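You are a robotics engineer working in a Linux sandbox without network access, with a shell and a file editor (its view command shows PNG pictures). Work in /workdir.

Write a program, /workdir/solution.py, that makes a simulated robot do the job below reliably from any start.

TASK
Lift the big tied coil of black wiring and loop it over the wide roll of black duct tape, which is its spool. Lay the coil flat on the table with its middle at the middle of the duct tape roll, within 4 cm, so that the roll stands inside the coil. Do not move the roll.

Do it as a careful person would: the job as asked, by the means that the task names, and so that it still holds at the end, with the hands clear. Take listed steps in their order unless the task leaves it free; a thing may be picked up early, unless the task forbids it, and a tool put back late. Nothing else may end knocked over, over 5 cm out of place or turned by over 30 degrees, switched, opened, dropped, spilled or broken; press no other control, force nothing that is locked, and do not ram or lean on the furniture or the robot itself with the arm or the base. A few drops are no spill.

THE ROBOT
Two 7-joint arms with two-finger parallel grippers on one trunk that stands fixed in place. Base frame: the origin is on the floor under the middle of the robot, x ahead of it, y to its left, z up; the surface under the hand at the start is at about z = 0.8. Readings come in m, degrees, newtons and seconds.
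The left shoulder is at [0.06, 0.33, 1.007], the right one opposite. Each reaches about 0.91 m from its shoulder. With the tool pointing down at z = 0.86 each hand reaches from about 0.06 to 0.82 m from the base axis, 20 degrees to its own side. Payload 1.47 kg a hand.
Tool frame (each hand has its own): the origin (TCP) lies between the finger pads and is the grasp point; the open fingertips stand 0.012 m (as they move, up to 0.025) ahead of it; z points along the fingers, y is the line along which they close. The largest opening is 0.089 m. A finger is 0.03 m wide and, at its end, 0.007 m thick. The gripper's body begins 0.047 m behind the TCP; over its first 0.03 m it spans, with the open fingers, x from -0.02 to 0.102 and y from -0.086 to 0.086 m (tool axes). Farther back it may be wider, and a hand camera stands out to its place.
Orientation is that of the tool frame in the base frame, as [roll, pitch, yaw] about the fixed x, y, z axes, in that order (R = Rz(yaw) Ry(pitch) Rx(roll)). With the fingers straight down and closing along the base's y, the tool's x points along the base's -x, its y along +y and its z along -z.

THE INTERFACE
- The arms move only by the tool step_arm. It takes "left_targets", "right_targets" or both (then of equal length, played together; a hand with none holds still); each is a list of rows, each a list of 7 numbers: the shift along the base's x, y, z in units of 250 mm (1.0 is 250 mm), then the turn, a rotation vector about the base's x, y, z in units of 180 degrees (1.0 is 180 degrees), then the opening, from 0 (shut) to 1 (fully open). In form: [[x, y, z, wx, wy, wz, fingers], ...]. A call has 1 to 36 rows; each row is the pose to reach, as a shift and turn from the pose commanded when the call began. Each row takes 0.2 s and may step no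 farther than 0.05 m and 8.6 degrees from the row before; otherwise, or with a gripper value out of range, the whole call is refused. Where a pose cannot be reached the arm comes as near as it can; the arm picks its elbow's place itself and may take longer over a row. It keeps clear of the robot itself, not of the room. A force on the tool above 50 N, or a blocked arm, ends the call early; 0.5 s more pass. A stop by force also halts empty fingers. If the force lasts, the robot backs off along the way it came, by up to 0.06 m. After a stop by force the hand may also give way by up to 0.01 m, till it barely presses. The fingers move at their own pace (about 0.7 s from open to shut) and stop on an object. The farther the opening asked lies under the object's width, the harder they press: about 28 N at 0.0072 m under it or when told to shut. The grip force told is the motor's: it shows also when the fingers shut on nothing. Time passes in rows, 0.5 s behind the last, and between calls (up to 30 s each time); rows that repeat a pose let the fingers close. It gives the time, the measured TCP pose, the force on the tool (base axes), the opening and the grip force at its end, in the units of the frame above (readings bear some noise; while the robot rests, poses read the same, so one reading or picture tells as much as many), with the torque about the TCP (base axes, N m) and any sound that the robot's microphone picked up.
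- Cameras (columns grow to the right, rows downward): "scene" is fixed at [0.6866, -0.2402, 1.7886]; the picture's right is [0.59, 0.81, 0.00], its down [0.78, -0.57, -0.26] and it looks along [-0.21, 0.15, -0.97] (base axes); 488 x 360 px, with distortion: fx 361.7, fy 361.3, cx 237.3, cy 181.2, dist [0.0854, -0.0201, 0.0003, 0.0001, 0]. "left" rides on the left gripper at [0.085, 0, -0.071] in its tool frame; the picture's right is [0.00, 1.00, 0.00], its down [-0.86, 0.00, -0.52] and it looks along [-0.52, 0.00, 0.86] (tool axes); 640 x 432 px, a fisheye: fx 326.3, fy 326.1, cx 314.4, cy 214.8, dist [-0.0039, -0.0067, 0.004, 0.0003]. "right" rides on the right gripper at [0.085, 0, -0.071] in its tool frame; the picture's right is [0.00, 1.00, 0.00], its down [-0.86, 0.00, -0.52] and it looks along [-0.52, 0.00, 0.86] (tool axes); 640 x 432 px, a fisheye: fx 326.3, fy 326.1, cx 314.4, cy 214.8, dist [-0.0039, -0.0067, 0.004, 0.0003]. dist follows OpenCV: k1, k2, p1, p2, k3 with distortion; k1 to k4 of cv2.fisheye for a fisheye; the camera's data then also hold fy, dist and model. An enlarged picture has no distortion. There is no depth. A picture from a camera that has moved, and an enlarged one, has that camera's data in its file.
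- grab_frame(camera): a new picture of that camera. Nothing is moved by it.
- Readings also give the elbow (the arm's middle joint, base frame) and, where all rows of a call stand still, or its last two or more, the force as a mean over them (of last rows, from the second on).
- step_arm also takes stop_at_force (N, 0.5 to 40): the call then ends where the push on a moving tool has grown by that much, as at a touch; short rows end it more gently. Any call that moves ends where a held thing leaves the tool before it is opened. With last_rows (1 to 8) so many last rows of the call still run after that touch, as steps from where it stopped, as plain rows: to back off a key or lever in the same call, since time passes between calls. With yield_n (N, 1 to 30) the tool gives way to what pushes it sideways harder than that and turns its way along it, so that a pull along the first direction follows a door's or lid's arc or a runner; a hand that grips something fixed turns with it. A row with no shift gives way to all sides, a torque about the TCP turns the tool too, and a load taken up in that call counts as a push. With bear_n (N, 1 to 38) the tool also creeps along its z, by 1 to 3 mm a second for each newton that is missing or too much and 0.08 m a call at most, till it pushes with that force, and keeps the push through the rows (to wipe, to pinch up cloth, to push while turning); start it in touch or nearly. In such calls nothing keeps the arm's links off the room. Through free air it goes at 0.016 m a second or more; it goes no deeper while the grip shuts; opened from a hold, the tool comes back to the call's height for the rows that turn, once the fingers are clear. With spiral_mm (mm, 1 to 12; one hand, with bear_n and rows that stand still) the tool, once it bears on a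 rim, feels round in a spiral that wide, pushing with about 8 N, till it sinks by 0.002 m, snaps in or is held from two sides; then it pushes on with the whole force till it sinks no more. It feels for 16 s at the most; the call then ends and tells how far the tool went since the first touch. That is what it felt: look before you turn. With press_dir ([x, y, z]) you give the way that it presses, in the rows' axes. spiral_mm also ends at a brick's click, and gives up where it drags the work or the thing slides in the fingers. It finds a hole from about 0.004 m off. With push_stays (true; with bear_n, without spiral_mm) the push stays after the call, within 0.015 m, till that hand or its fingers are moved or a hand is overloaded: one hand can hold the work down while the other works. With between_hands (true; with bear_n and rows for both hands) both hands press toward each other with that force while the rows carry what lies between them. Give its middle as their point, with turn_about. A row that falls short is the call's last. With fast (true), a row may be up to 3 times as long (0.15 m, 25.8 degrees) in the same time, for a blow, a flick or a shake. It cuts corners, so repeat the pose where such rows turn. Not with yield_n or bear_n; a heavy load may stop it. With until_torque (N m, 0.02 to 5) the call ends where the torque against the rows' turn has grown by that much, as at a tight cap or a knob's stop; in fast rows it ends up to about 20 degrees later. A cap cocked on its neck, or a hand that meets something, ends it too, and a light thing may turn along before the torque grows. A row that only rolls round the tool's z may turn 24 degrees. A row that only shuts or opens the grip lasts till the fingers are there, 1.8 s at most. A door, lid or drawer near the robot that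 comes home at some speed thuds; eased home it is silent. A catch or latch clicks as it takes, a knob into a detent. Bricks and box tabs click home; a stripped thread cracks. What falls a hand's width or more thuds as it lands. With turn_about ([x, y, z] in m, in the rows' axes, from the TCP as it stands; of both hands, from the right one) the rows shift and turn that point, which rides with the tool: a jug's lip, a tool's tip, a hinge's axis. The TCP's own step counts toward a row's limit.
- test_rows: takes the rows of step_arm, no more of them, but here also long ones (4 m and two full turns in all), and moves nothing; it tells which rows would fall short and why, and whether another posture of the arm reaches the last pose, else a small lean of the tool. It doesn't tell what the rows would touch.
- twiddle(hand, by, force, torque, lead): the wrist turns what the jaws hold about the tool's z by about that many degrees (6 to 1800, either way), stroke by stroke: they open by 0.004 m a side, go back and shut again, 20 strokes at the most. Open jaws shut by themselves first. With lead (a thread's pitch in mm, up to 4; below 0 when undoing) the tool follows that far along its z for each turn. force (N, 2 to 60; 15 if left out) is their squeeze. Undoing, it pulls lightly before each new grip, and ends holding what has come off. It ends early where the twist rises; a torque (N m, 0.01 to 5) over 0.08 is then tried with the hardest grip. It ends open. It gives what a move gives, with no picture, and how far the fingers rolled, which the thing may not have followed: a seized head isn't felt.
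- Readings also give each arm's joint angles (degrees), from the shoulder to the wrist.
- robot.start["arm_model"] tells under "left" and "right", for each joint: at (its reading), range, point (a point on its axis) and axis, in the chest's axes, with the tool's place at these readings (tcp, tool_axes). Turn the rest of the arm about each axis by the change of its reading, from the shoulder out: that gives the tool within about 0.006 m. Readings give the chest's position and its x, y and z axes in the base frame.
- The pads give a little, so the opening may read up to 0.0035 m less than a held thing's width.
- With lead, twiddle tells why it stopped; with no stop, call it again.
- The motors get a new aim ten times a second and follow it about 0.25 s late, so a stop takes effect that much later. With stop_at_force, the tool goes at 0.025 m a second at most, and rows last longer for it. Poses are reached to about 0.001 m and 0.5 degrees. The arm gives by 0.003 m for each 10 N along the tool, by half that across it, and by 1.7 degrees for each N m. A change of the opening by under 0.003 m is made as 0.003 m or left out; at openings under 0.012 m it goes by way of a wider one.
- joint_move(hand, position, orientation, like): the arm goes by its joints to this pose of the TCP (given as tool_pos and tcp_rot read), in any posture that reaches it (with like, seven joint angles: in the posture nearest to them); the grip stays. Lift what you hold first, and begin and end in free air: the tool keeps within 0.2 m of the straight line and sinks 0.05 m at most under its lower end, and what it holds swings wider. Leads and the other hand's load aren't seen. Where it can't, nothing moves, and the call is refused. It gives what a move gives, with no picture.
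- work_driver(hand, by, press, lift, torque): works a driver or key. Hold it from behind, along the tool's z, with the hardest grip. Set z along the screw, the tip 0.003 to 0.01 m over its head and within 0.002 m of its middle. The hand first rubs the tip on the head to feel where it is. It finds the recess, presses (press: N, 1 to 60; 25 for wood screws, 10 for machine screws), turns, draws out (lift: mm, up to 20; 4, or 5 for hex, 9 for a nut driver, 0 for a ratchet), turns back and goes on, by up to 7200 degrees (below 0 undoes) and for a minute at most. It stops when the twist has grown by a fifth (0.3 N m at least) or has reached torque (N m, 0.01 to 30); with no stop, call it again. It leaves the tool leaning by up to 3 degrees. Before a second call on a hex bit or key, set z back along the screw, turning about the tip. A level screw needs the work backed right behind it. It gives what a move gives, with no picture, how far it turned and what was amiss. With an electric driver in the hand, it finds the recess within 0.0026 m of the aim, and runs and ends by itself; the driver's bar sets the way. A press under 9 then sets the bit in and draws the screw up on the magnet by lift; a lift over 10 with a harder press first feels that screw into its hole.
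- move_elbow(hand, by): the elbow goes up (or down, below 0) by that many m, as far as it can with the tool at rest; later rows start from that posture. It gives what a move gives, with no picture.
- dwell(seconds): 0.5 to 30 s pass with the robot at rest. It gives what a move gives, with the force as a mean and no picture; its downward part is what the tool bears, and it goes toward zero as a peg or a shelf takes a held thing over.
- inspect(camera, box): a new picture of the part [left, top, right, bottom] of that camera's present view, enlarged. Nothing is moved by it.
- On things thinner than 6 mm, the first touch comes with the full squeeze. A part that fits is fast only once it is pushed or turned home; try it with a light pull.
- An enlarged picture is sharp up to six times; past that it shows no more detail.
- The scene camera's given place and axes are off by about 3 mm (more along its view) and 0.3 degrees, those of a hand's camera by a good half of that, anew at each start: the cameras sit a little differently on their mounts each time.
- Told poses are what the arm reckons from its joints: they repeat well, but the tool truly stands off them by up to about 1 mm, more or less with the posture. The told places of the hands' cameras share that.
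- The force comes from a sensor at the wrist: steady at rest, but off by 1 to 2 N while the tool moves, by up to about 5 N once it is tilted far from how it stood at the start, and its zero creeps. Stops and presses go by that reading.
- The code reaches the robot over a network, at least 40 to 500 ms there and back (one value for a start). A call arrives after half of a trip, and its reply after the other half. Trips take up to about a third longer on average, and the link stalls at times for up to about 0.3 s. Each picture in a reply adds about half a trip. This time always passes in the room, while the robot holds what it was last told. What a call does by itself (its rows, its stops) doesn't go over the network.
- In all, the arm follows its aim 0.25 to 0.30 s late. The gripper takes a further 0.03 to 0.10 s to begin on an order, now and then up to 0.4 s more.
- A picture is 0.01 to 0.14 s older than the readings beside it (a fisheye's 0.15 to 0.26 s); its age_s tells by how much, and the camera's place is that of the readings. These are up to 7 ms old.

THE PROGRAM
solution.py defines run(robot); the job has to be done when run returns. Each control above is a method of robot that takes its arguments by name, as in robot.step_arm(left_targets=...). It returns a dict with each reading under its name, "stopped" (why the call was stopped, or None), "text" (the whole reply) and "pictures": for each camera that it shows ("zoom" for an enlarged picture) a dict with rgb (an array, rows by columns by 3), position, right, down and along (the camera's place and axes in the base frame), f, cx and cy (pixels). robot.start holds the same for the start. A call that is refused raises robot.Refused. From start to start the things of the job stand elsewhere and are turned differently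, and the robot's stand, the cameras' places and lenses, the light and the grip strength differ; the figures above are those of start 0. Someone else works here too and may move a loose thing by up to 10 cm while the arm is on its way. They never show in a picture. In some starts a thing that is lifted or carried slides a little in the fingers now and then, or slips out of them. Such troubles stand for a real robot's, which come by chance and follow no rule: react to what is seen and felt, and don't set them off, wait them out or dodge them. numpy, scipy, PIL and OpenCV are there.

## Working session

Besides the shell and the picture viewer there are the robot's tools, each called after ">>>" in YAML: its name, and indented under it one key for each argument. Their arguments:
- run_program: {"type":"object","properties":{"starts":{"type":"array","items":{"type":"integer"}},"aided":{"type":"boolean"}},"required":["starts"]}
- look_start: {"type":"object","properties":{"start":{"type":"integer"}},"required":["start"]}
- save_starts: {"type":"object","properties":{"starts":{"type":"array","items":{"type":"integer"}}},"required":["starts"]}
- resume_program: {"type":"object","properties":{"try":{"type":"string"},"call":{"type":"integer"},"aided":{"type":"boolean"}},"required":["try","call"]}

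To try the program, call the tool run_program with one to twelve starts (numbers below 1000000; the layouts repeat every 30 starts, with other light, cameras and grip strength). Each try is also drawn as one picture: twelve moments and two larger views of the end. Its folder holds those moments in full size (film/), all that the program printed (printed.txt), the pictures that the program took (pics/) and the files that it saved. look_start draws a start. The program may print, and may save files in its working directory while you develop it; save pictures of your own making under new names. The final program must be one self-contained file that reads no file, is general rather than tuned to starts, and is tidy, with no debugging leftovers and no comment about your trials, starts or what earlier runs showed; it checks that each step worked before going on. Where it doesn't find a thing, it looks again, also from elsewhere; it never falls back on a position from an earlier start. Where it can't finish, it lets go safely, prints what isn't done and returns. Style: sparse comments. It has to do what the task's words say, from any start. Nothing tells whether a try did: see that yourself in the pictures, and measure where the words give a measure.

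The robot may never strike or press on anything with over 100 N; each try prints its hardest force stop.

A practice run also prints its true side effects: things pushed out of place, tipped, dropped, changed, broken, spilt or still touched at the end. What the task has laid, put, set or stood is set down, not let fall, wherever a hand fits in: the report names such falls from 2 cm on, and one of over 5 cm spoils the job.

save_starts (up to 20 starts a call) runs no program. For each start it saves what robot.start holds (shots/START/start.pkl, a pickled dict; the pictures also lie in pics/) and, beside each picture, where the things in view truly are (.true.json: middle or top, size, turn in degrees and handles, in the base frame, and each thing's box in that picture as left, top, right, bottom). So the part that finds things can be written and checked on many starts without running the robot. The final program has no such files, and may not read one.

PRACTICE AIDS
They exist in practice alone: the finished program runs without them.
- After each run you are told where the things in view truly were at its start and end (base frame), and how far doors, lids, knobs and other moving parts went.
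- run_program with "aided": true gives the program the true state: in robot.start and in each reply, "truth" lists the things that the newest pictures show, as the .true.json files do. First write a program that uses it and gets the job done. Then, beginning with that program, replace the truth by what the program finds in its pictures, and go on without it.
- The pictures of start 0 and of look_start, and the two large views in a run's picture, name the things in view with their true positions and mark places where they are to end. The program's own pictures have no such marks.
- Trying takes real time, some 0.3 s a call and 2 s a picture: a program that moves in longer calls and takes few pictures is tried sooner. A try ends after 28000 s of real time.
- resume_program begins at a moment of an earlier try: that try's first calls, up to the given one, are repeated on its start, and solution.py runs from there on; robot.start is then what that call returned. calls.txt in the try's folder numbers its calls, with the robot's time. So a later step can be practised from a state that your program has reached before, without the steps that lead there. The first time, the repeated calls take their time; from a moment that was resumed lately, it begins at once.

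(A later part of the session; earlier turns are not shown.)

>>> run_program:
  starts: [420000,420031,420062,420093,420124,420155,420186,420218,420249]

```text
start 420000: the program ran to its end; ended at 50 s after 30 calls; force stops 0; side effects: none; picture: runs/032_start420000/film.png
truly, at the start (base frame, m): wiring loom middle [0.7, 0.006, 0.818], turned -90.0 degrees; table edge strip top [0.37, -0.35, 0.8], turned -90.0 degrees; duct tape middle [0.426, -0.102, 0.824], turned -90.0 degrees; clip jaw lever middle [0.635, -0.21, 0.804], turned to -0.0 degrees (shut 0.0, open 26.0); crocodile clip middle [0.635, -0.223, 0.804], turned -90.0 degrees
truly, at the end (base frame, m): wiring loom middle [0.457, -0.096, 0.818], turned -90.0 degrees; table edge strip top [0.37, -0.35, 0.8], turned -90.0 degrees; clip jaw lever middle [0.635, -0.21, 0.804], turned to -0.0 degrees (shut 0.0, open 26.0); crocodile clip middle [0.635, -0.223, 0.804], turned -90.0 degrees; duct tape middle [0.426, -0.102, 0.824], turned -90.0 degrees; clip jaw lever middle [0.67, -0.204, 0.804], turned to -0.0 degrees (shut 0.0, open 26.0); crocodile clip middle [0.676, -0.213, 0.804], turned -90.0 degrees; A15 big round plug middle [0.694, -0.236, 0.809], turned 5.0 degrees; two-clip lead middle [0.654, -0.323, 0.802]; two-clip lead middle [0.661, -0.325, 0.803]; A14 big round plug middle [0.72, -0.239, 0.809], turned -1.0 degrees; A15 unit injector lead middle [0.695, -0.328, 0.804]; sensor lead housing middle [0.743, -0.254, 0.807], turned -4.0 degrees; A14 unit pump lead middle [0.727, -0.328, 0.804]; A12 grey plug middle [0.768, -0.242, 0.807], turned 20.0 degrees; sensor lead middle [0.739, -0.349, 0.804]
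truly, parts that move: clip jaw lever turns from 0 (shut) to 26 (open) degrees: -0 at the start, -0 to -0 on the way, -0 at the end; clip jaw lever turns from 0 (shut) to 26 (open) degrees: -0 at the start, -0 to -0 on the way, -0 at the end; clip jaw lever turns from 0 (shut) to 26 (open) degrees: -0 at the start, -0 to -0 on the way, -0 at the end
Done: the coil lies flat around the roll, their middles 3.0 cm apart.

start 420031: the program ran to its end; ended at 50 s after 32 calls; force stops 0; side effects: none; picture: runs/032_start420031/film.png
truly, at the start (base frame, m): wiring loom middle [0.7, -0.045, 0.818], turned -90.0 degrees; table edge strip top [0.37, -0.4, 0.8], turned -90.0 degrees; duct tape middle [0.45, -0.017, 0.824], turned -90.0 degrees; clip jaw lever middle [0.635, -0.26, 0.804], turned to -0.0 degrees (shut 0.0, open 26.0); crocodile clip middle [0.635, -0.273, 0.804], turned -90.0 degrees; clip jaw lever middle [0.669, -0.254, 0.804], turned to -0.0 degrees (shut 0.0, open 26.0); crocodile clip middle [0.676, -0.263, 0.804], turned -90.0 degrees; A15 big round plug middle [0.694, -0.286, 0.809], turned 5.0 degrees; A14 big round plug middle [0.72, -0.289, 0.809], turned -1.0 degrees; two-clip lead middle [0.654, -0.373, 0.802]; two-clip lead middle [0.661, -0.375, 0.803]; sensor lead housing middle [0.743, -0.304, 0.807], turned -4.0 degrees; A15 unit injector lead middle [0.695, -0.379, 0.804]; A12 grey plug middle [0.768, -0.293, 0.807], turned 20.0 degrees; A14 unit pump lead middle [0.727, -0.378, 0.804]; A11 pale grey plug middle [0.797, -0.279, 0.807], turned 29.0 degrees
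truly, at the end (base frame, m): wiring loom middle [0.479, -0.013, 0.818], turned -91.0 degrees; table edge strip top [0.37, -0.4, 0.8], turned -90.0 degrees; duct tape middle [0.45, -0.017, 0.824], turned -90.0 degrees; clip jaw lever middle [0.635, -0.26, 0.804], turned to -0.0 degrees (shut 0.0, open 26.0); crocodile clip middle [0.635, -0.273, 0.804], turned -90.0 degrees; clip jaw lever middle [0.669, -0.254, 0.804], turned to -0.0 degrees (shut 0.0, open 26.0); crocodile clip middle [0.676, -0.263, 0.804], turned -90.0 degrees; A15 big round plug middle [0.694, -0.286, 0.809], turned 5.0 degrees; A14 big round plug middle [0.72, -0.289, 0.809], turned -1.0 degrees; sensor lead housing middle [0.743, -0.304, 0.807], turned -4.0 degrees; A12 grey plug middle [0.768, -0.293, 0.807], turned 20.0 degrees; two-clip lead middle [0.654, -0.373, 0.802]; two-clip lead middle [0.661, -0.375, 0.803]; A11 pale grey plug middle [0.797, -0.279, 0.807], turned 29.0 degrees; A15 unit injector lead middle [0.695, -0.379, 0.804]; A14 unit pump lead middle [0.727, -0.378, 0.804]
truly, parts that move: clip jaw lever turns from 0 (shut) to 26 (open) degrees: -0 at the start, -0 to -0 on the way, -0 at the end; clip jaw lever turns from 0 (shut) to 26 (open) degrees: -0 at the start, -0 to -0 on the way, -0 at the end
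Done: the coil lies flat around the roll, their middles 2.8 cm apart.

start 420062: the program ran to its end; ended at 109 s after 71 calls; force stops 0; side effects: none; picture: runs/032_start420062/film.png
truly, at the start (base frame, m): wiring loom middle [0.7, 0.005, 0.818], turned -90.0 degrees; table edge strip top [0.37, -0.35, 0.8], turned -90.0 degrees; duct tape middle [0.413, -0.017, 0.824], turned -90.0 degrees; clip jaw lever middle [0.635, -0.21, 0.804], turned to -0.0 degrees (shut 0.0, open 26.0); crocodile clip middle [0.635, -0.223, 0.804], turned -90.0 degrees; clip jaw lever middle [0.67, -0.204, 0.804], turned to -0.0 degrees (shut 0.0, open 26.0); crocodile clip middle [0.676, -0.213, 0.804], turned -90.0 degrees; two-clip lead middle [0.654, -0.323, 0.802]; A15 big round plug middle [0.694, -0.236, 0.809], turned 5.0 degrees; two-clip lead middle [0.661, -0.325, 0.803]; A14 big round plug middle [0.72, -0.239, 0.809], turned -1.0 degrees; A15 unit injector lead middle [0.695, -0.329, 0.804]; sensor lead housing middle [0.743, -0.254, 0.807], turned -4.0 degrees; two-clip lead housing middle [0.651, -0.434, 0.808], turned -179.0 degrees; A14 unit pump lead middle [0.727, -0.328, 0.804]; A12 grey plug middle [0.768, -0.243, 0.807], turned 20.0 degrees
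truly, at the end (base frame, m): wiring loom middle [0.442, -0.015, 0.818], turned -96.0 degrees; table edge strip top [0.37, -0.35, 0.8], turned -90.0 degrees; duct tape middle [0.413, -0.017, 0.824], turned -90.0 degrees; clip jaw lever middle [0.635, -0.21, 0.804], turned to -0.0 degrees (shut 0.0, open 26.0); crocodile clip middle [0.635, -0.223, 0.804], turned -90.0 degrees; clip jaw lever middle [0.67, -0.204, 0.804], turned to -0.0 degrees (shut 0.0, open 26.0); crocodile clip middle [0.676, -0.213, 0.804], turned -90.0 degrees; A15 big round plug middle [0.694, -0.236, 0.809], turned 5.0 degrees; A14 big round plug middle [0.72, -0.239, 0.809], turned -1.0 degrees; two-clip lead middle [0.654, -0.323, 0.802]; two-clip lead middle [0.661, -0.325, 0.803]; sensor lead housing middle [0.743, -0.254, 0.807], turned -4.0 degrees; A15 unit injector lead middle [0.695, -0.329, 0.804]; A12 grey plug middle [0.768, -0.243, 0.807], turned 20.0 degrees; A14 unit pump lead middle [0.727, -0.328, 0.804]; A11 pale grey plug middle [0.797, -0.229, 0.807], turned 29.0 degrees
truly, parts that move: clip jaw lever turns from 0 (shut) to 26 (open) degrees: -0 at the start, -0 to -0 on the way, -0 at the end; clip jaw lever turns from 0 (shut) to 26 (open) degrees: -0 at the start, -0 to -0 on the way, -0 at the end
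Setting the coil down: the left hand has no hold on the coil.
Setting the coil down: the left hand has no hold on the coil.
Done: the coil lies flat around the roll, their middles 2.8 cm apart.

start 420093: the program ran to its end; ended at 55 s after 30 calls; force stops 0; side effects: none; picture: runs/032_start420093/film.png
truly, at the start (base frame, m): wiring loom middle [0.75, 0.005, 0.818], turned -90.0 degrees; table edge strip top [0.42, -0.35, 0.8], turned -90.0 degrees; duct tape middle [0.469, -0.103, 0.824], turned -90.0 degrees; crocodile clip middle [0.685, -0.223, 0.804], turned -90.0 degrees; clip jaw lever middle [0.685, -0.21, 0.804], turned to -0.0 degrees (shut 0.0, open 26.0); clip jaw lever middle [0.72, -0.204, 0.804], turned to -0.0 degrees (shut 0.0, open 26.0); two-clip lead middle [0.704, -0.323, 0.802]; crocodile clip middle [0.726, -0.213, 0.804], turned -90.0 degrees; two-clip lead middle [0.711, -0.325, 0.803]; A15 big round plug middle [0.744, -0.236, 0.809], turned 5.0 degrees; A15 unit injector lead middle [0.745, -0.329, 0.804]
truly, at the end (base frame, m): wiring loom middle [0.499, -0.098, 0.818], turned -90.0 degrees; table edge strip top [0.42, -0.35, 0.8], turned -90.0 degrees; clip jaw lever middle [0.685, -0.21, 0.804], turned to -0.0 degrees (shut 0.0, open 26.0); crocodile clip middle [0.685, -0.223, 0.804], turned -90.0 degrees; duct tape middle [0.469, -0.103, 0.824], turned -90.0 degrees; clip jaw lever middle [0.72, -0.204, 0.804], turned to -0.0 degrees (shut 0.0, open 26.0); crocodile clip middle [0.726, -0.213, 0.804], turned -90.0 degrees; A15 big round plug middle [0.744, -0.236, 0.809], turned 5.0 degrees; two-clip lead middle [0.704, -0.323, 0.802]; two-clip lead middle [0.711, -0.325, 0.803];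 A14 big round plug middle [0.77, -0.239, 0.809], turned -1.0 degrees; A15 unit injector lead middle [0.745, -0.329, 0.804]; sensor lead housing middle [0.793, -0.254, 0.807], turned -4.0 degrees; A14 unit pump lead middle [0.777, -0.328, 0.804]; A12 grey plug middle [0.818, -0.243, 0.807], turned 20.0 degrees; sensor lead middle [0.788, -0.349, 0.804]
truly, parts that move: clip jaw lever turns from 0 (shut) to 26 (open) degrees: -0 at the start, -0 to -0 on the way, -0 at the end; clip jaw lever turns from 0 (shut) to 26 (open) degrees: -0 at the start, -0 to -0 on the way, -0 at the end
Done: the coil lies flat around the roll, their middles 2.9 cm apart.

start 420124: the program ran to its end; ended at 56 s after 33 calls; force stops 0; side effects: none; picture: runs/032_start420124/film.png
truly, at the start (base frame, m): wiring loom middle [0.65, 0.005, 0.818], turned -90.0 degrees; table edge strip top [0.32, -0.35, 0.8], turned -90.0 degrees; duct tape middle [0.411, 0.093, 0.824], turned -90.0 degrees; clip jaw lever middle [0.585, -0.21, 0.804], turned to -0.0 degrees (shut 0.0, open 26.0); crocodile clip middle [0.585, -0.223, 0.804], turned -90.0 degrees; clip jaw lever middle [0.62, -0.204, 0.804], turned to -0.0 degrees (shut 0.0, open 26.0); kit tray middle [0.64, 0.42, 0.817], turned -90.0 degrees; crocodile clip middle [0.626, -0.213, 0.804], turned -90.0 degrees; A15 big round plug middle [0.644, -0.236, 0.809], turned 5.0 degrees; A14 big round plug middle [0.67, -0.239, 0.809], turned -1.0 degrees; two-clip lead middle [0.604, -0.323, 0.802]; two-clip lead middle [0.611, -0.325, 0.803]
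truly, at the end (base frame, m): wiring loom middle [0.441, 0.098, 0.818], turned -90.0 degrees; table edge strip top [0.32, -0.35, 0.8], turned -90.0 degrees; duct tape middle [0.411, 0.093, 0.824], turned -90.0 degrees; clip jaw lever middle [0.585, -0.21, 0.804], turned to -0.0 degrees (shut 0.0, open 26.0); clip jaw lever middle [0.62, -0.204, 0.804], turned to -0.0 degrees (shut 0.0, open 26.0); crocodile clip middle [0.585, -0.223, 0.804], turned -90.0 degrees; crocodile clip middle [0.626, -0.213, 0.804], turned -90.0 degrees; A15 big round plug middle [0.644, -0.236, 0.809], turned 5.0 degrees; A14 big round plug middle [0.67, -0.239, 0.809], turned -1.0 degrees; sensor lead housing middle [0.693, -0.254, 0.807], turned -4.0 degrees; A12 grey plug middle [0.718, -0.243, 0.807], turned 20.0 degrees; A11 pale grey plug middle [0.747, -0.229, 0.807], turned 29.0 degrees; two-clip lead middle [0.604, -0.323, 0.802]; two-clip lead middle [0.611, -0.325, 0.803]; A10 orange-sealed plug middle [0.77, -0.235, 0.806], turned 21.0 degrees; A15 unit injector lead middle [0.645, -0.329, 0.804]
truly, parts that move: clip jaw lever turns from 0 (shut) to 26 (open) degrees: -0 at the start, -0 to -0 on the way, -0 at the end; clip jaw lever turns from 0 (shut) to 26 (open) degrees: -0 at the start, -0 to -0 on the way, -0 at the end
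Done: the coil lies flat around the roll, their middles 3.0 cm apart.

start 420155: the program ran to its end; ended at 47 s after 30 calls; force stops 0; side effects: none; picture: runs/032_start420155/film.png
truly, at the start (base frame, m): wiring loom middle [0.65, -0.045, 0.818], turned -90.0 degrees; table edge strip top [0.32, -0.4, 0.8], turned -90.0 degrees; duct tape middle [0.384, -0.005, 0.824], turned -90.0 degrees; clip jaw lever middle [0.585, -0.26, 0.804], turned to -0.0 degrees (shut 0.0, open 26.0); crocodile clip middle [0.585, -0.273, 0.804], turned -90.0 degrees; kit tray middle [0.64, 0.37, 0.817], turned -90.0 degrees; clip jaw lever middle [0.619, -0.254, 0.804], turned to -0.0 degrees (shut 0.0, open 26.0); crocodile clip middle [0.626, -0.263, 0.804], turned -90.0 degrees; A15 big round plug middle [0.644, -0.286, 0.809], turned 5.0 degrees; A14 big round plug middle [0.67, -0.289, 0.809], turned -1.0 degrees; two-clip lead middle [0.604, -0.373, 0.802]; two-clip lead middle [0.611, -0.375, 0.803]
truly, at the end (base frame, m): wiring loom middle [0.413, -0.001, 0.818], turned -90.0 degrees; table edge strip top [0.32, -0.4, 0.8], turned -90.0 degrees; duct tape middle [0.384, -0.005, 0.824], turned -90.0 degrees; clip jaw lever middle [0.585, -0.26, 0.804], turned to -0.0 degrees (shut 0.0, open 26.0); crocodile clip middle [0.585, -0.273, 0.804], turned -90.0 degrees; clip jaw lever middle [0.619, -0.254, 0.804], turned to -0.0 degrees (shut 0.0, open 26.0); crocodile clip middle [0.626, -0.263, 0.804], turned -90.0 degrees; A15 big round plug middle [0.644, -0.286, 0.809], turned 5.0 degrees; A14 big round plug middle [0.67, -0.289, 0.809], turned -1.0 degrees; sensor lead housing middle [0.693, -0.304, 0.807], turned -4.0 degrees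; A12 grey plug middle [0.718, -0.293, 0.807], turned 20.0 degrees; two-clip lead middle [0.604, -0.373, 0.802]; two-clip lead middle [0.611, -0.375, 0.803]; A11 pale grey plug middle [0.747, -0.279, 0.807], turned 29.0 degrees; A15 unit injector lead middle [0.645, -0.379, 0.804]; A14 unit pump lead middle [0.677, -0.378, 0.804]
truly, parts that move: clip jaw lever turns from 0 (shut) to 26 (open) degrees: -0 at the start, -0 to -0 on the way, -0 at the end; clip jaw lever turns from 0 (shut) to 26 (open) degrees: -0 at the start, -0 to -0 on the way, -0 at the end
Done: the coil lies flat around the roll, their middles 2.8 cm apart.

start 420186: the program ran to its end; ended at 58 s after 30 calls; force stops 0; side effects: none; picture: runs/032_start420186/film.png
truly, at the start (base frame, m): wiring loom middle [0.75, 0.005, 0.818], turned -90.0 degrees; table edge strip top [0.42, -0.35, 0.8], turned -90.0 degrees; duct tape middle [0.482, 0.105, 0.824], turned -90.0 degrees; clip jaw lever middle [0.685, -0.21, 0.804], turned to -0.0 degrees (shut 0.0, open 26.0); crocodile clip middle [0.685, -0.223, 0.804], turned -90.0 degrees
truly, at the end (base frame, m): wiring loom middle [0.512, 0.11, 0.818], turned -90.0 degrees; table edge strip top [0.42, -0.35, 0.8], turned -90.0 degrees; duct tape middle [0.482, 0.105, 0.824], turned -90.0 degrees; clip jaw lever middle [0.685, -0.21, 0.804], turned to -0.0 degrees (shut 0.0, open 26.0); clip jaw lever middle [0.72, -0.204, 0.804], turned to -0.0 degrees (shut 0.0, open 26.0); crocodile clip middle [0.685, -0.223, 0.804], turned -90.0 degrees; crocodile clip middle [0.726, -0.213, 0.804], turned -90.0 degrees; A15 big round plug middle [0.744, -0.236, 0.809], turned 5.0 degrees; A14 big round plug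 middle [0.77, -0.239, 0.809], turned -1.0 degrees; sensor lead housing middle [0.793, -0.254, 0.807], turned -4.0 degrees; A12 grey plug middle [0.818, -0.243, 0.807], turned 20.0 degrees; A11 pale grey plug middle [0.847, -0.229, 0.807], turned 29.0 degrees; two-clip lead middle [0.704, -0.323, 0.802]; two-clip lead middle [0.711, -0.325, 0.803]; A15 unit injector lead middle [0.745, -0.329, 0.804]; A10 orange-sealed plug middle [0.87, -0.235, 0.806], turned 21.0 degrees
truly, parts that move: clip jaw lever turns from 0 (shut) to 26 (open) degrees: -0 at the start, -0 to -0 on the way, -0 at the end; clip jaw lever turns from 0 (shut) to 26 (open) degrees: -0 at the start, -0 to -0 on the way, -0 at the end; clip jaw lever turns from 0 (shut) to 26 (open) degrees: -0 at the start, -0 to -0 on the way, -0 at the end
Done: the coil lies flat around the roll, their middles 2.9 cm apart.

start 420218: the program ran to its end; ended at 82 s after 50 calls; force stops 0; side effects: none; picture: runs/032_start420218/film.png
truly, at the start (base frame, m): wiring loom middle [0.7, 0.005, 0.818], turned -90.0 degrees; table edge strip top [0.37, -0.35, 0.8], turned -90.0 degrees; duct tape middle [0.448, 0.128, 0.824], turned -90.0 degrees; clip jaw lever middle [0.635, -0.21, 0.804], turned to -0.0 degrees (shut 0.0, open 26.0); crocodile clip middle [0.635, -0.223, 0.804], turned -90.0 degrees; kit tray middle [0.69, 0.42, 0.817], turned -90.0 degrees
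truly, at the end (base frame, m): wiring loom middle [0.477, 0.132, 0.818], turned -92.0 degrees; table edge strip top [0.37, -0.35, 0.8], turned -90.0 degrees; duct tape middle [0.448, 0.128, 0.824], turned -90.0 degrees; clip jaw lever middle [0.635, -0.21, 0.804], turned to -0.0 degrees (shut 0.0, open 26.0); clip jaw lever middle [0.67, -0.204, 0.804], turned to -0.0 degrees (shut 0.0, open 26.0); crocodile clip middle [0.635, -0.223, 0.804], turned -90.0 degrees; crocodile clip middle [0.676, -0.213, 0.804], turned -90.0 degrees; A15 big round plug middle [0.694, -0.236, 0.809], turned 5.0 degrees; A14 big round plug middle [0.72, -0.239, 0.809], turned -1.0 degrees; sensor lead housing middle [0.743, -0.254, 0.807], turned -4.0 degrees; A12 grey plug middle [0.768, -0.243, 0.807], turned 20.0 degrees; A11 pale grey plug middle [0.797, -0.229, 0.807], turned 29.0 degrees; kit tray middle [0.69, 0.42, 0.817], turned -90.0 degrees; two-clip lead middle [0.654, -0.323, 0.802]; two-clip lead middle [0.661, -0.325, 0.803]; A10 orange-sealed plug middle [0.82, -0.235, 0.806], turned 21.0 degrees
truly, parts that move: clip jaw lever turns from 0 (shut) to 26 (open) degrees: -0 at the start, -0 to -0 on the way, -0 at the end; clip jaw lever turns from 0 (shut) to 26 (open) degrees: -0 at the start, -0 to -0 on the way, -0 at the end; clip jaw lever turns from 0 (shut) to 26 (open) degrees: -0 at the start, -0 to -0 on the way, -0 at the end
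Setting the coil down: the left hand has no hold on the coil.
Done: the coil lies flat around the roll, their middles 2.8 cm apart.

start 420249: the program ran to its end; ended at 212 s after 128 calls; force stops 0; side effects: none; picture: runs/032_start420249/film.png
truly, at the start (base frame, m): wiring loom middle [0.7, 0.005, 0.818], turned -90.0 degrees; table edge strip top [0.37, -0.35, 0.8], turned -90.0 degrees; duct tape middle [0.404, 0.084, 0.824], turned -90.0 degrees; clip jaw lever middle [0.635, -0.21, 0.804], turned to -0.0 degrees (shut 0.0, open 26.0); crocodile clip middle [0.635, -0.223, 0.804], turned -90.0 degrees; clip jaw lever middle [0.67, -0.204, 0.804], turned to -0.0 degrees (shut 0.0, open 26.0); kit tray middle [0.69, 0.42, 0.817], turned -90.0 degrees; crocodile clip middle [0.676, -0.213, 0.804], turned -90.0 degrees; A15 big round plug middle [0.694, -0.236, 0.809], turned 5.0 degrees
truly, at the end (base frame, m): wiring loom middle [0.435, 0.087, 0.818], turned -95.0 degrees; table edge strip top [0.37, -0.35, 0.8], turned -90.0 degrees; duct tape middle [0.404, 0.084, 0.824], turned -90.0 degrees; clip jaw lever middle [0.635, -0.21, 0.804], turned to -0.0 degrees (shut 0.0, open 26.0); crocodile clip middle [0.635, -0.223, 0.804], turned -90.0 degrees; clip jaw lever middle [0.67, -0.204, 0.804], turned to -0.0 degrees (shut 0.0, open 26.0); crocodile clip middle [0.676, -0.213, 0.804], turned -90.0 degrees; A15 big round plug middle [0.694, -0.236, 0.809], turned 5.0 degrees; A14 big round plug middle [0.72, -0.239, 0.809], turned -1.0 degrees; sensor lead housing middle [0.743, -0.254, 0.807], turned -4.0 degrees; two-clip lead middle [0.654, -0.323, 0.802]; A12 grey plug middle [0.768, -0.243, 0.807], turned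 20.0 degrees; two-clip lead middle [0.661, -0.325, 0.803]; A11 pale grey plug middle [0.797, -0.229, 0.807], turned 29.0 degrees; A15 unit injector lead middle [0.695, -0.329, 0.804]; A14 unit pump lead middle [0.727, -0.328, 0.804]
truly, parts that move: clip jaw lever turns from 0 (shut) to 26 (open) degrees: -0 at the start, -0 to -0 on the way, -0 at the end; clip jaw lever turns from 0 (shut) to 26 (open) degrees: -0 at the start, -0 to -0 on the way, -0 at the end
Setting the coil down: the right hand has no hold on the coil.
Setting the coil down: the left hand has no hold on the coil.
Setting the coil down: the right hand has no hold on the coil.
Setting the coil down: the left hand has no hold on the coil.
Done: the coil lies flat around the roll, their middles 2.9 cm apart.
```

View /workdir/runs/032_start420249/film.png

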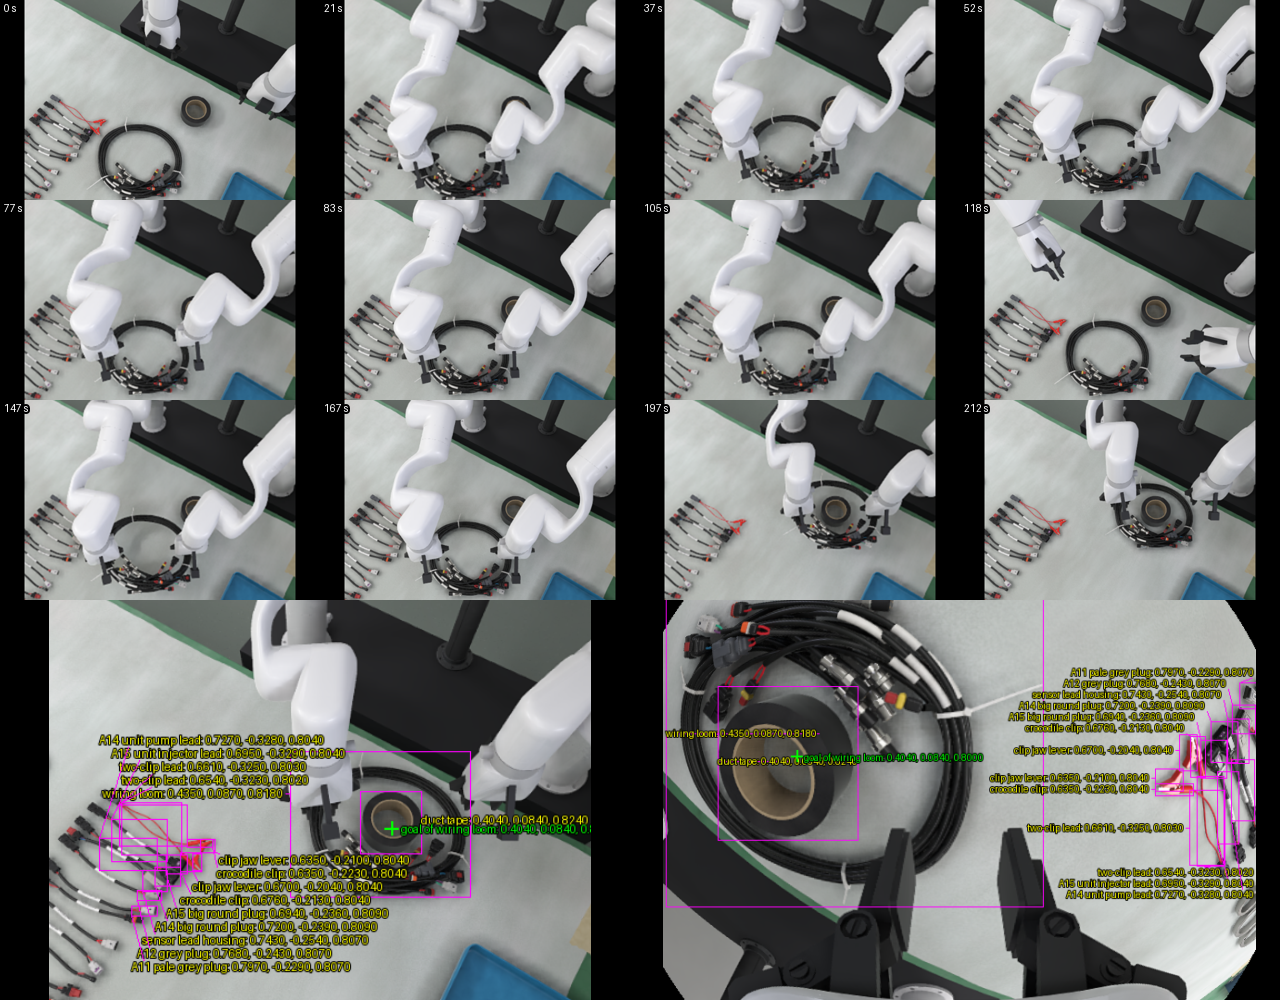

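```bash
cd /workdir && cut -c1-170 runs/032_start420249/calls.txt | head -135
```

```text
1 6.3 s step_arm
2 8.8 s step_arm
3 12.3 s step_arm
4 13.6 s dwell
5 14.1 s grab_frame
6 14.7 s grab_frame
7 15.2 s grab_frame
8 18.4 s step_arm
9 21.3 s step_arm
10 23.6 s step_arm
11 24.7 s step_arm
12 26.7 s step_arm
13 27.8 s step_arm
14 29.0 s step_arm
15 31.1 s step_arm
16 31.4 s grab_frame
17 31.9 s grab_frame
18 32.4 s grab_frame
19 35.1 s step_arm
20 36.5 s step_arm
21 40.6 s step_arm
22 41.9 s step_arm
23 44.5 s step_arm
24 45.8 s dwell
25 46.2 s grab_frame
26 46.7 s grab_frame
27 47.2 s grab_frame
28 49.9 s step_arm
29 51.3 s dwell
30 51.6 s grab_frame
31 52.1 s grab_frame
32 52.6 s grab_frame
33 55.2 s step_arm
34 58.1 s step_arm
35 60.6 s step_arm
36 61.6 s step_arm
37 63.3 s step_arm
38 64.4 s step_arm
39 65.8 s step_arm
40 67.9 s step_arm
41 71.4 s step_arm
42 73.5 s step_arm
43 75.5 s step_arm
44 76.9 s dwell
45 77.3 s grab_frame
46 77.8 s grab_frame
47 78.3 s grab_frame
48 81.1 s step_arm
49 82.5 s dwell
50 82.8 s grab_frame
51 83.3 s grab_frame
52 83.8 s grab_frame
53 86.4 s step_arm
54 89.3 s step_arm
55 91.6 s step_arm
56 92.7 s step_arm
57 94.6 s step_arm
58 95.7 s step_arm
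59 97.1 s step_arm
60 99.9 s step_arm
61 103.9 s step_arm
62 105.2 s step_arm
63 107.7 s step_arm
64 109.0 s dwell
65 109.4 s grab_frame
66 110.0 s grab_frame
67 110.5 s grab_frame
68 116.1 s step_arm
69 117.4 s dwell
70 117.8 s grab_frame
71 118.3 s grab_frame
72 118.8 s grab_frame
73 124.4 s step_arm
74 127.6 s step_arm
75 129.0 s dwell
76 129.4 s grab_frame
77 130.0 s grab_frame
78 130.4 s grab_frame
79 133.2 s step_arm
80 136.1 s step_arm
81 138.7 s step_arm
82 139.7 s step_arm
83 141.9 s step_arm
84 143.8 s step_arm
85 145.3 s step_arm
86 147.3 s step_arm
87 147.6 s grab_frame
88 148.1 s grab_frame
89 148.6 s grab_frame
90 150.4 s step_arm
91 151.8 s step_arm
92 156.4 s step_arm
93 157.8 s step_arm
94 159.8 s step_arm
95 161.1 s dwell
96 161.5 s grab_frame
97 162.0 s grab_frame
98 162.5 s grab_frame
99 165.5 s step_arm
100 166.8 s dwell
101 167.2 s grab_frame
102 167.7 s grab_frame
103 168.2 s grab_frame
104 170.8 s step_arm
105 173.6 s step_arm
106 175.9 s step_arm
107 177.1 s step_arm
108 179.2 s step_arm
109 180.2 s step_arm
110 181.7 s step_arm
111 183.9 s step_arm
112 184.2 s grab_frame
113 184.8 s grab_frame
114 185.3 s grab_frame
115 193.5 s step_arm
116 196.9 s step_arm
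117 197.2 s grab_frame
118 197.7 s grab_frame
119 198.2 s grab_frame
120 201.7 s step_arm
121 203.3 s step_arm
122 204.5 s step_arm
123 205.8 s step_arm
124 208.2 s step_arm
125 209.6 s dwell
126 210.0 s grab_frame
127 210.7 s grab_frame
128 211.3 s grab_frame
```

>>> run_program:
  starts: [420280,420311,420342,420373,420405,420436,420469,420501,420538]

```text
start 420280: the program ran to its end; ended at 49 s after 30 calls; force stops 0; side effects: none; picture: runs/033_start420280/film.png
truly, at the start (base frame, m): wiring loom middle [0.7, 0.056, 0.818], turned -90.0 degrees; table edge strip top [0.37, -0.3, 0.8], turned -90.0 degrees; duct tape middle [0.407, 0.026, 0.824], turned -90.0 degrees; clip jaw lever middle [0.635, -0.16, 0.804], turned to -0.0 degrees (shut 0.0, open 26.0); crocodile clip middle [0.635, -0.173, 0.804], turned -90.0 degrees; clip jaw lever middle [0.67, -0.154, 0.804], turned to -0.0 degrees (shut 0.0, open 26.0)
truly, at the end (base frame, m): wiring loom middle [0.437, 0.032, 0.818], turned -90.0 degrees; table edge strip top [0.37, -0.3, 0.8], turned -90.0 degrees; duct tape middle [0.407, 0.026, 0.824], turned -90.0 degrees; clip jaw lever middle [0.635, -0.16, 0.804], turned to -0.0 degrees (shut 0.0, open 26.0); crocodile clip middle [0.635, -0.173, 0.804], turned -90.0 degrees; clip jaw lever middle [0.67, -0.154, 0.804], turned to -0.0 degrees (shut 0.0, open 26.0); crocodile clip middle [0.676, -0.163, 0.804], turned -90.0 degrees; A15 big round plug middle [0.694, -0.186, 0.809], turned 5.0 degrees; A14 big round plug middle [0.72, -0.189, 0.809], turned -1.0 degrees; two-clip lead middle [0.654, -0.273, 0.802]; two-clip lead middle [0.661, -0.275, 0.803]; sensor lead housing middle [0.743, -0.204, 0.807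], turned -4.0 degrees; A12 grey plug middle [0.768, -0.192, 0.807], turned 20.0 degrees; A15 unit injector lead middle [0.695, -0.278, 0.804]; A11 pale grey plug middle [0.797, -0.179, 0.807], turned 29.0 degrees; A14 unit pump lead middle [0.727, -0.278, 0.804]
truly, parts that move: clip jaw lever turns from 0 (shut) to 26 (open) degrees: -0 at the start, -0 to -0 on the way, -0 at the end; clip jaw lever turns from 0 (shut) to 26 (open) degrees: -0 at the start, -0 to -0 on the way, -0 at the end
Done: the coil lies flat around the roll, their middles 2.9 cm apart.

start 420311: the program ran to its end; ended at 53 s after 34 calls; force stops 0; side effects: none; picture: runs/033_start420311/film.png
truly, at the start (base frame, m): wiring loom middle [0.7, -0.045, 0.818], turned -90.0 degrees; table edge strip top [0.37, -0.4, 0.8], turned -90.0 degrees; duct tape middle [0.408, 0.042, 0.824], turned -90.0 degrees; clip jaw lever middle [0.635, -0.26, 0.804], turned to -0.0 degrees (shut 0.0, open 26.0); crocodile clip middle [0.635, -0.273, 0.804], turned -90.0 degrees; clip jaw lever middle [0.669, -0.254, 0.804], turned to -0.0 degrees (shut 0.0, open 26.0); crocodile clip middle [0.676, -0.263, 0.804], turned -90.0 degrees
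truly, at the end (base frame, m): wiring loom middle [0.436, 0.047, 0.818], turned -89.0 degrees; table edge strip top [0.37, -0.4, 0.8], turned -90.0 degrees; duct tape middle [0.408, 0.042, 0.824], turned -90.0 degrees; clip jaw lever middle [0.635, -0.26, 0.804], turned to -0.0 degrees (shut 0.0, open 26.0); crocodile clip middle [0.635, -0.273, 0.804], turned -90.0 degrees; clip jaw lever middle [0.669, -0.254, 0.804], turned to -0.0 degrees (shut 0.0, open 26.0); crocodile clip middle [0.676, -0.263, 0.804], turned -90.0 degrees; A15 big round plug middle [0.694, -0.286, 0.809], turned 5.0 degrees; A14 big round plug middle [0.72, -0.289, 0.809], turned -1.0 degrees; sensor lead housing middle [0.743, -0.304, 0.807], turned -4.0 degrees; A12 grey plug middle [0.768, -0.293, 0.807], turned 20.0 degrees; two-clip lead middle [0.654, -0.373, 0.802]; two-clip lead middle [0.661, -0.375, 0.803]; A11 pale grey plug middle [0.797, -0.279, 0.807], turned 29.0 degrees; A15 unit injector lead middle [0.695, -0.379, 0.804]; A14 unit pump lead middle [0.727, -0.378, 0.804]
truly, parts that move: clip jaw lever turns from 0 (shut) to 26 (open) degrees: -0 at the start, -0 to -0 on the way, -0 at the end; clip jaw lever turns from 0 (shut) to 26 (open) degrees: -0 at the start, -0 to -0 on the way, -0 at the end
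Done: the coil lies flat around the roll, their middles 2.8 cm apart.

start 420342: the program ran to its end; ended at 62 s after 33 calls; force stops 0; side effects: none; picture: runs/033_start420342/film.png
truly, at the start (base frame, m): wiring loom middle [0.75, 0.056, 0.818], turned -90.0 degrees; table edge strip top [0.42, -0.3, 0.8], turned -90.0 degrees; duct tape middle [0.465, -0.017, 0.824], turned -90.0 degrees; crocodile clip middle [0.685, -0.173, 0.804], turned -90.0 degrees; clip jaw lever middle [0.685, -0.16, 0.804], turned to -0.0 degrees (shut 0.0, open 26.0)
truly, at the end (base frame, m): wiring loom middle [0.494, -0.013, 0.818], turned -90.0 degrees; table edge strip top [0.42, -0.3, 0.8], turned -90.0 degrees; duct tape middle [0.465, -0.017, 0.824], turned -90.0 degrees; clip jaw lever middle [0.685, -0.16, 0.804], turned to -0.0 degrees (shut 0.0, open 26.0); crocodile clip middle [0.685, -0.173, 0.804], turned -90.0 degrees; clip jaw lever middle [0.72, -0.154, 0.804], turned to -0.0 degrees (shut 0.0, open 26.0); crocodile clip middle [0.726, -0.163, 0.804], turned -90.0 degrees; A15 big round plug middle [0.744, -0.186, 0.809], turned 5.0 degrees; two-clip lead middle [0.704, -0.273, 0.802]; A14 big round plug middle [0.77, -0.189, 0.809], turned -1.0 degrees; two-clip lead middle [0.711, -0.275, 0.803]; A15 unit injector lead middle [0.745, -0.278, 0.804]; sensor lead housing middle [0.793, -0.204, 0.807], turned -4.0 degrees; A12 grey plug middle [0.818, -0.192, 0.807], turned 20.0 degrees; A14 unit pump lead middle [0.777, -0.278, 0.804]; A11 pale grey plug middle [0.847, -0.179, 0.807], turned 29.0 degrees
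truly, parts that move: clip jaw lever turns from 0 (shut) to 26 (open) degrees: -0 at the start, -0 to -0 on the way, -0 at the end; clip jaw lever turns from 0 (shut) to 26 (open) degrees: -0 at the start, -0 to -0 on the way, -0 at the end; clip jaw lever turns from 0 (shut) to 26 (open) degrees: -0 at the start, -0 to -0 on the way, -0 at the end
Done: the coil lies flat around the roll, their middles 2.8 cm apart.

start 420373: the program ran to its end; ended at 66 s after 33 calls; force stops 0; side effects: none; picture: runs/033_start420373/film.png
truly, at the start (base frame, m): wiring loom middle [0.7, 0.005, 0.818], turned -90.0 degrees; table edge strip top [0.37, -0.35, 0.8], turned -90.0 degrees; duct tape middle [0.408, -0.061, 0.824], turned -90.0 degrees; clip jaw lever middle [0.635, -0.21, 0.804], turned to -0.0 degrees (shut 0.0, open 26.0); crocodile clip middle [0.635, -0.223, 0.804], turned -90.0 degrees; clip jaw lever middle [0.67, -0.204, 0.804], turned to -0.0 degrees (shut 0.0, open 26.0); crocodile clip middle [0.676, -0.213, 0.804], turned -90.0 degrees; A15 big round plug middle [0.694, -0.236, 0.809], turned 5.0 degrees; two-clip lead middle [0.654, -0.323, 0.802]
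truly, at the end (base frame, m): wiring loom middle [0.438, -0.057, 0.818], turned -90.0 degrees; table edge strip top [0.37, -0.35, 0.8], turned -90.0 degrees; duct tape middle [0.408, -0.061, 0.824], turned -90.0 degrees; clip jaw lever middle [0.635, -0.21, 0.804], turned to -0.0 degrees (shut 0.0, open 26.0); crocodile clip middle [0.635, -0.223, 0.804], turned -90.0 degrees; clip jaw lever middle [0.67, -0.204, 0.804], turned to -0.0 degrees (shut 0.0, open 26.0); crocodile clip middle [0.676, -0.213, 0.804], turned -90.0 degrees; A15 big round plug middle [0.694, -0.236, 0.809], turned 5.0 degrees; A14 big round plug middle [0.72, -0.239, 0.809], turned -1.0 degrees; two-clip lead middle [0.654, -0.323, 0.802]; two-clip lead middle [0.661, -0.325, 0.803]; sensor lead housing middle [0.743, -0.254, 0.807], turned -4.0 degrees; A15 unit injector lead middle [0.695, -0.329, 0.804]; A12 grey plug middle [0.768, -0.243, 0.807], turned 20.0 degrees; A14 unit pump lead middle [0.727, -0.328, 0.804]; A11 pale grey plug middle [0.797, -0.229, 0.807], turned 29.0 degrees
truly, parts that move: clip jaw lever turns from 0 (shut) to 26 (open) degrees: -0 at the start, -0 to -0 on the way, -0 at the end; clip jaw lever turns from 0 (shut) to 26 (open) degrees: -0 at the start, -0 to -0 on the way, -0 at the end
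Done: the coil lies flat around the roll, their middles 3.0 cm apart.

start 420405: the program ran to its end; ended at 48 s after 30 calls; force stops 0; side effects: none; picture: runs/033_start420405/film.png
truly, at the start (base frame, m): wiring loom middle [0.7, 0.005, 0.818], turned -90.0 degrees; table edge strip top [0.37, -0.35, 0.8], turned -90.0 degrees; duct tape middle [0.428, -0.104, 0.824], turned -90.0 degrees; clip jaw lever middle [0.635, -0.21, 0.804], turned to -0.0 degrees (shut 0.0, open 26.0); crocodile clip middle [0.635, -0.223, 0.804], turned -90.0 degrees
truly, at the end (base frame, m): wiring loom middle [0.458, -0.099, 0.818], turned -90.0 degrees; table edge strip top [0.37, -0.35, 0.8], turned -90.0 degrees; clip jaw lever middle [0.635, -0.21, 0.804], turned to -0.0 degrees (shut 0.0, open 26.0); crocodile clip middle [0.635, -0.223, 0.804], turned -90.0 degrees; duct tape middle [0.428, -0.104, 0.824], turned -90.0 degrees; clip jaw lever middle [0.67, -0.204, 0.804], turned to -0.0 degrees (shut 0.0, open 26.0); crocodile clip middle [0.676, -0.213, 0.804], turned -90.0 degrees; A15 big round plug middle [0.694, -0.236, 0.809], turned 5.0 degrees; two-clip lead middle [0.654, -0.323, 0.802]; two-clip lead middle [0.661, -0.325, 0.803]; A14 big round plug middle [0.72, -0.239, 0.809], turned -1.0 degrees; A15 unit injector lead middle [0.695, -0.329, 0.804]; sensor lead housing middle [0.743, -0.254, 0.807], turned -4.0 degrees; A14 unit pump lead middle [0.727, -0.328, 0.804]; A12 grey plug middle [0.768, -0.243, 0.807], turned 20.0 degrees; sensor lead middle [0.738, -0.349, 0.804]
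truly, parts that move: clip jaw lever turns from 0 (shut) to 26 (open) degrees: -0 at the start, -0 to -0 on the way, -0 at the end; clip jaw lever turns from 0 (shut) to 26 (open) degrees: -0 at the start, -0 to -0 on the way, -0 at the end; clip jaw lever turns from 0 (shut) to 26 (open) degrees: -0 at the start, -0 to -0 on the way, -0 at the end
Done: the coil lies flat around the roll, their middles 2.9 cm apart.

start 420436: the program ran to its end; ended at 56 s after 31 calls; force stops 0; side effects: none; picture: runs/033_start420436/film.png
truly, at the start (base frame, m): wiring loom middle [0.65, 0.005, 0.818], turned -90.0 degrees; table edge strip top [0.32, -0.35, 0.8], turned -90.0 degrees; duct tape middle [0.378, 0.115, 0.824], turned -90.0 degrees; clip jaw lever middle [0.585, -0.21, 0.804], turned to -0.0 degrees (shut 0.0, open 26.0); crocodile clip middle [0.585, -0.223, 0.804], turned -90.0 degrees; clip jaw lever middle [0.62, -0.204, 0.804], turned to -0.0 degrees (shut 0.0, open 26.0); crocodile clip middle [0.626, -0.213, 0.804], turned -90.0 degrees; A15 big round plug middle [0.644, -0.236, 0.809], turned 5.0 degrees; kit tray middle [0.64, 0.42, 0.817], turned -90.0 degrees; A14 big round plug middle [0.67, -0.239, 0.809], turned -1.0 degrees; two-clip lead middle [0.604, -0.323, 0.802]; two-clip lead middle [0.611, -0.325, 0.803]; sensor lead housing middle [0.693, -0.254, 0.807], turned -4.0 degrees; A15 unit injector lead middle [0.645, -0.329, 0.804]; A12 grey plug middle [0.718, -0.243, 0.807], turned 20.0 degrees
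truly, at the end (base frame, m): wiring loom middle [0.409, 0.119, 0.818], turned -90.0 degrees; table edge strip top [0.32, -0.35, 0.8], turned -90.0 degrees; duct tape middle [0.378, 0.115, 0.824], turned -90.0 degrees; clip jaw lever middle [0.585, -0.21, 0.804], turned to -0.0 degrees (shut 0.0, open 26.0); clip jaw lever middle [0.62, -0.204, 0.804], turned to -0.0 degrees (shut 0.0, open 26.0); crocodile clip middle [0.585, -0.223, 0.804], turned -90.0 degrees; crocodile clip middle [0.626, -0.213, 0.804], turned -90.0 degrees; A15 big round plug middle [0.644, -0.236, 0.809], turned 5.0 degrees; A14 big round plug middle [0.67, -0.239, 0.809], turned -1.0 degrees; sensor lead housing middle [0.693, -0.254, 0.807], turned -4.0 degrees; A12 grey plug middle [0.718, -0.243, 0.807], turned 20.0 degrees; A11 pale grey plug middle [0.747, -0.229, 0.807], turned 29.0 degrees; two-clip lead middle [0.604, -0.323, 0.802]; two-clip lead middle [0.611, -0.325, 0.803]; A15 unit injector lead middle [0.645, -0.329, 0.804]; A10 orange-sealed plug middle [0.77, -0.235, 0.806], turned 21.0 degrees
truly, parts that move: clip jaw lever turns from 0 (shut) to 26 (open) degrees: -0 at the start, -0 to -0 on the way, -0 at the end; clip jaw lever turns from 0 (shut) to 26 (open) degrees: -0 at the start, -0 to -0 on the way, -0 at the end
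Done: the coil lies flat around the roll, their middles 3.0 cm apart.

start 420469: the program ran to its end; ended at 54 s after 33 calls; force stops 0; side effects: none; picture: runs/033_start420469/film.png
truly, at the start (base frame, m): wiring loom middle [0.75, -0.044, 0.818], turned -90.0 degrees; table edge strip top [0.42, -0.4, 0.8], turned -90.0 degrees; duct tape middle [0.467, 0.013, 0.824], turned -90.0 degrees
truly, at the end (base frame, m): wiring loom middle [0.497, 0.017, 0.818], turned -91.0 degrees; table edge strip top [0.42, -0.4, 0.8], turned -90.0 degrees; duct tape middle [0.467, 0.013, 0.824], turned -90.0 degrees; clip jaw lever middle [0.685, -0.26, 0.804], turned to -0.0 degrees (shut 0.0, open 26.0); crocodile clip middle [0.685, -0.273, 0.804], turned -90.0 degrees; clip jaw lever middle [0.72, -0.254, 0.804], turned to -0.0 degrees (shut 0.0, open 26.0); crocodile clip middle [0.726, -0.263, 0.804], turned -90.0 degrees; A15 big round plug middle [0.744, -0.286, 0.809], turned 5.0 degrees; A14 big round plug middle [0.77, -0.289, 0.809], turned -1.0 degrees; sensor lead housing middle [0.793, -0.304, 0.807], turned -4.0 degrees; A12 grey plug middle [0.818, -0.292, 0.807], turned 20.0 degrees; two-clip lead middle [0.704, -0.373, 0.802]; two-clip lead middle [0.711, -0.375, 0.803]; A11 pale grey plug middle [0.847, -0.279, 0.807], turned 29.0 degrees; A15 unit injector lead middle [0.745, -0.378, 0.804]; A14 unit pump lead middle [0.777, -0.378, 0.804]
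truly, parts that move: clip jaw lever turns from 0 (shut) to 26 (open) degrees: -0 at the start, -0 to -0 on the way, -0 at the end; clip jaw lever turns from 0 (shut) to 26 (open) degrees: -0 at the start, -0 to -0 on the way, -0 at the end
Done: the coil lies flat around the roll, their middles 2.9 cm apart.

start 420501: the program ran to its end; ended at 76 s after 54 calls; force stops 0; side effects: none; picture: runs/033_start420501/film.png
truly, at the start (base frame, m): wiring loom middle [0.7, -0.044, 0.818], turned -90.0 degrees; table edge strip top [0.37, -0.4, 0.8], turned -90.0 degrees; duct tape middle [0.415, -0.011, 0.824], turned -90.0 degrees; clip jaw lever middle [0.635, -0.26, 0.804], turned to -0.0 degrees (shut 0.0, open 26.0); crocodile clip middle [0.635, -0.273, 0.804], turned -90.0 degrees
truly, at the end (base frame, m): wiring loom middle [0.445, -0.005, 0.818], turned -90.0 degrees; table edge strip top [0.37, -0.4, 0.8], turned -90.0 degrees; duct tape middle [0.415, -0.011, 0.824], turned -90.0 degrees; clip jaw lever middle [0.635, -0.26, 0.804], turned to -0.0 degrees (shut 0.0, open 26.0); crocodile clip middle [0.635, -0.273, 0.804], turned -90.0 degrees; clip jaw lever middle [0.67, -0.254, 0.804], turned to -0.0 degrees (shut 0.0, open 26.0); crocodile clip middle [0.676, -0.263, 0.804], turned -90.0 degrees; A15 big round plug middle [0.694, -0.286, 0.809], turned 5.0 degrees; A14 big round plug middle [0.72, -0.289, 0.809], turned -1.0 degrees; sensor lead housing middle [0.743, -0.304, 0.807], turned -4.0 degrees; two-clip lead middle [0.654, -0.373, 0.802]; two-clip lead middle [0.661, -0.375, 0.803]; A12 grey plug middle [0.768, -0.292, 0.807], turned 20.0 degrees; A11 pale grey plug middle [0.797, -0.279, 0.807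], turned 29.0 degrees; A15 unit injector lead middle [0.695, -0.378, 0.804]; A14 unit pump lead middle [0.727, -0.378, 0.804]
truly, parts that move: clip jaw lever turns from 0 (shut) to 26 (open) degrees: -0 at the start, -0 to -0 on the way, -0 at the end; clip jaw lever turns from 0 (shut) to 26 (open) degrees: -0 at the start, -0 to -0 on the way, -0 at the end; clip jaw lever turns from 0 (shut) to 26 (open) degrees: -0 at the start, -0 to -0 on the way, -0 at the end
Setting the coil down: the coil met something on its way.
Done: the coil lies flat around the roll, their middles 2.9 cm apart.

start 420538: the program ran to its end; ended at 78 s after 51 calls; force stops 0; side effects: none; picture: runs/033_start420538/film.png
truly, at the start (base frame, m): wiring loom middle [0.7, 0.005, 0.818], turned -90.0 degrees; table edge strip top [0.37, -0.35, 0.8], turned -90.0 degrees; duct tape middle [0.41, 0.102, 0.824], turned -90.0 degrees; clip jaw lever middle [0.635, -0.21, 0.804], turned to -0.0 degrees (shut 0.0, open 26.0); crocodile clip middle [0.635, -0.223, 0.804], turned -90.0 degrees; clip jaw lever middle [0.67, -0.204, 0.804], turned to -0.0 degrees (shut 0.0, open 26.0); crocodile clip middle [0.676, -0.213, 0.804], turned -90.0 degrees; kit tray middle [0.69, 0.42, 0.817], turned -90.0 degrees; A15 big round plug middle [0.694, -0.236, 0.809], turned 5.0 degrees
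truly, at the end (base frame, m): wiring loom middle [0.44, 0.108, 0.818], turned -88.0 degrees; table edge strip top [0.37, -0.35, 0.8], turned -90.0 degrees; duct tape middle [0.41, 0.102, 0.824], turned -90.0 degrees; clip jaw lever middle [0.635, -0.21, 0.804], turned to -0.0 degrees (shut 0.0, open 26.0); crocodile clip middle [0.635, -0.223, 0.804], turned -90.0 degrees; clip jaw lever middle [0.67, -0.204, 0.804], turned to -0.0 degrees (shut 0.0, open 26.0); crocodile clip middle [0.676, -0.213, 0.804], turned -90.0 degrees; A15 big round plug middle [0.694, -0.236, 0.809], turned 5.0 degrees; A14 big round plug middle [0.72, -0.239, 0.809], turned -1.0 degrees; sensor lead housing middle [0.743, -0.254, 0.807], turned -4.0 degrees; A12 grey plug middle [0.768, -0.243, 0.807], turned 20.0 degrees; A11 pale grey plug middle [0.797, -0.229, 0.807], turned 29.0 degrees; two-clip lead middle [0.654, -0.323, 0.802]; two-clip lead middle [0.661, -0.325, 0.803]; A15 unit injector lead middle [0.695, -0.329, 0.804]; A10 orange-sealed plug middle [0.82, -0.235, 0.806], turned 21.0 degrees
truly, parts that move: clip jaw lever turns from 0 (shut) to 26 (open) degrees: -0 at the start, -0 to -0 on the way, -0 at the end; clip jaw lever turns from 0 (shut) to 26 (open) degrees: -0 at the start, -0 to -0 on the way, -0 at the end
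Setting the coil down: the right hand has no hold on the coil.
Done: the coil lies flat around the roll, their middles 3.0 cm apart.
```

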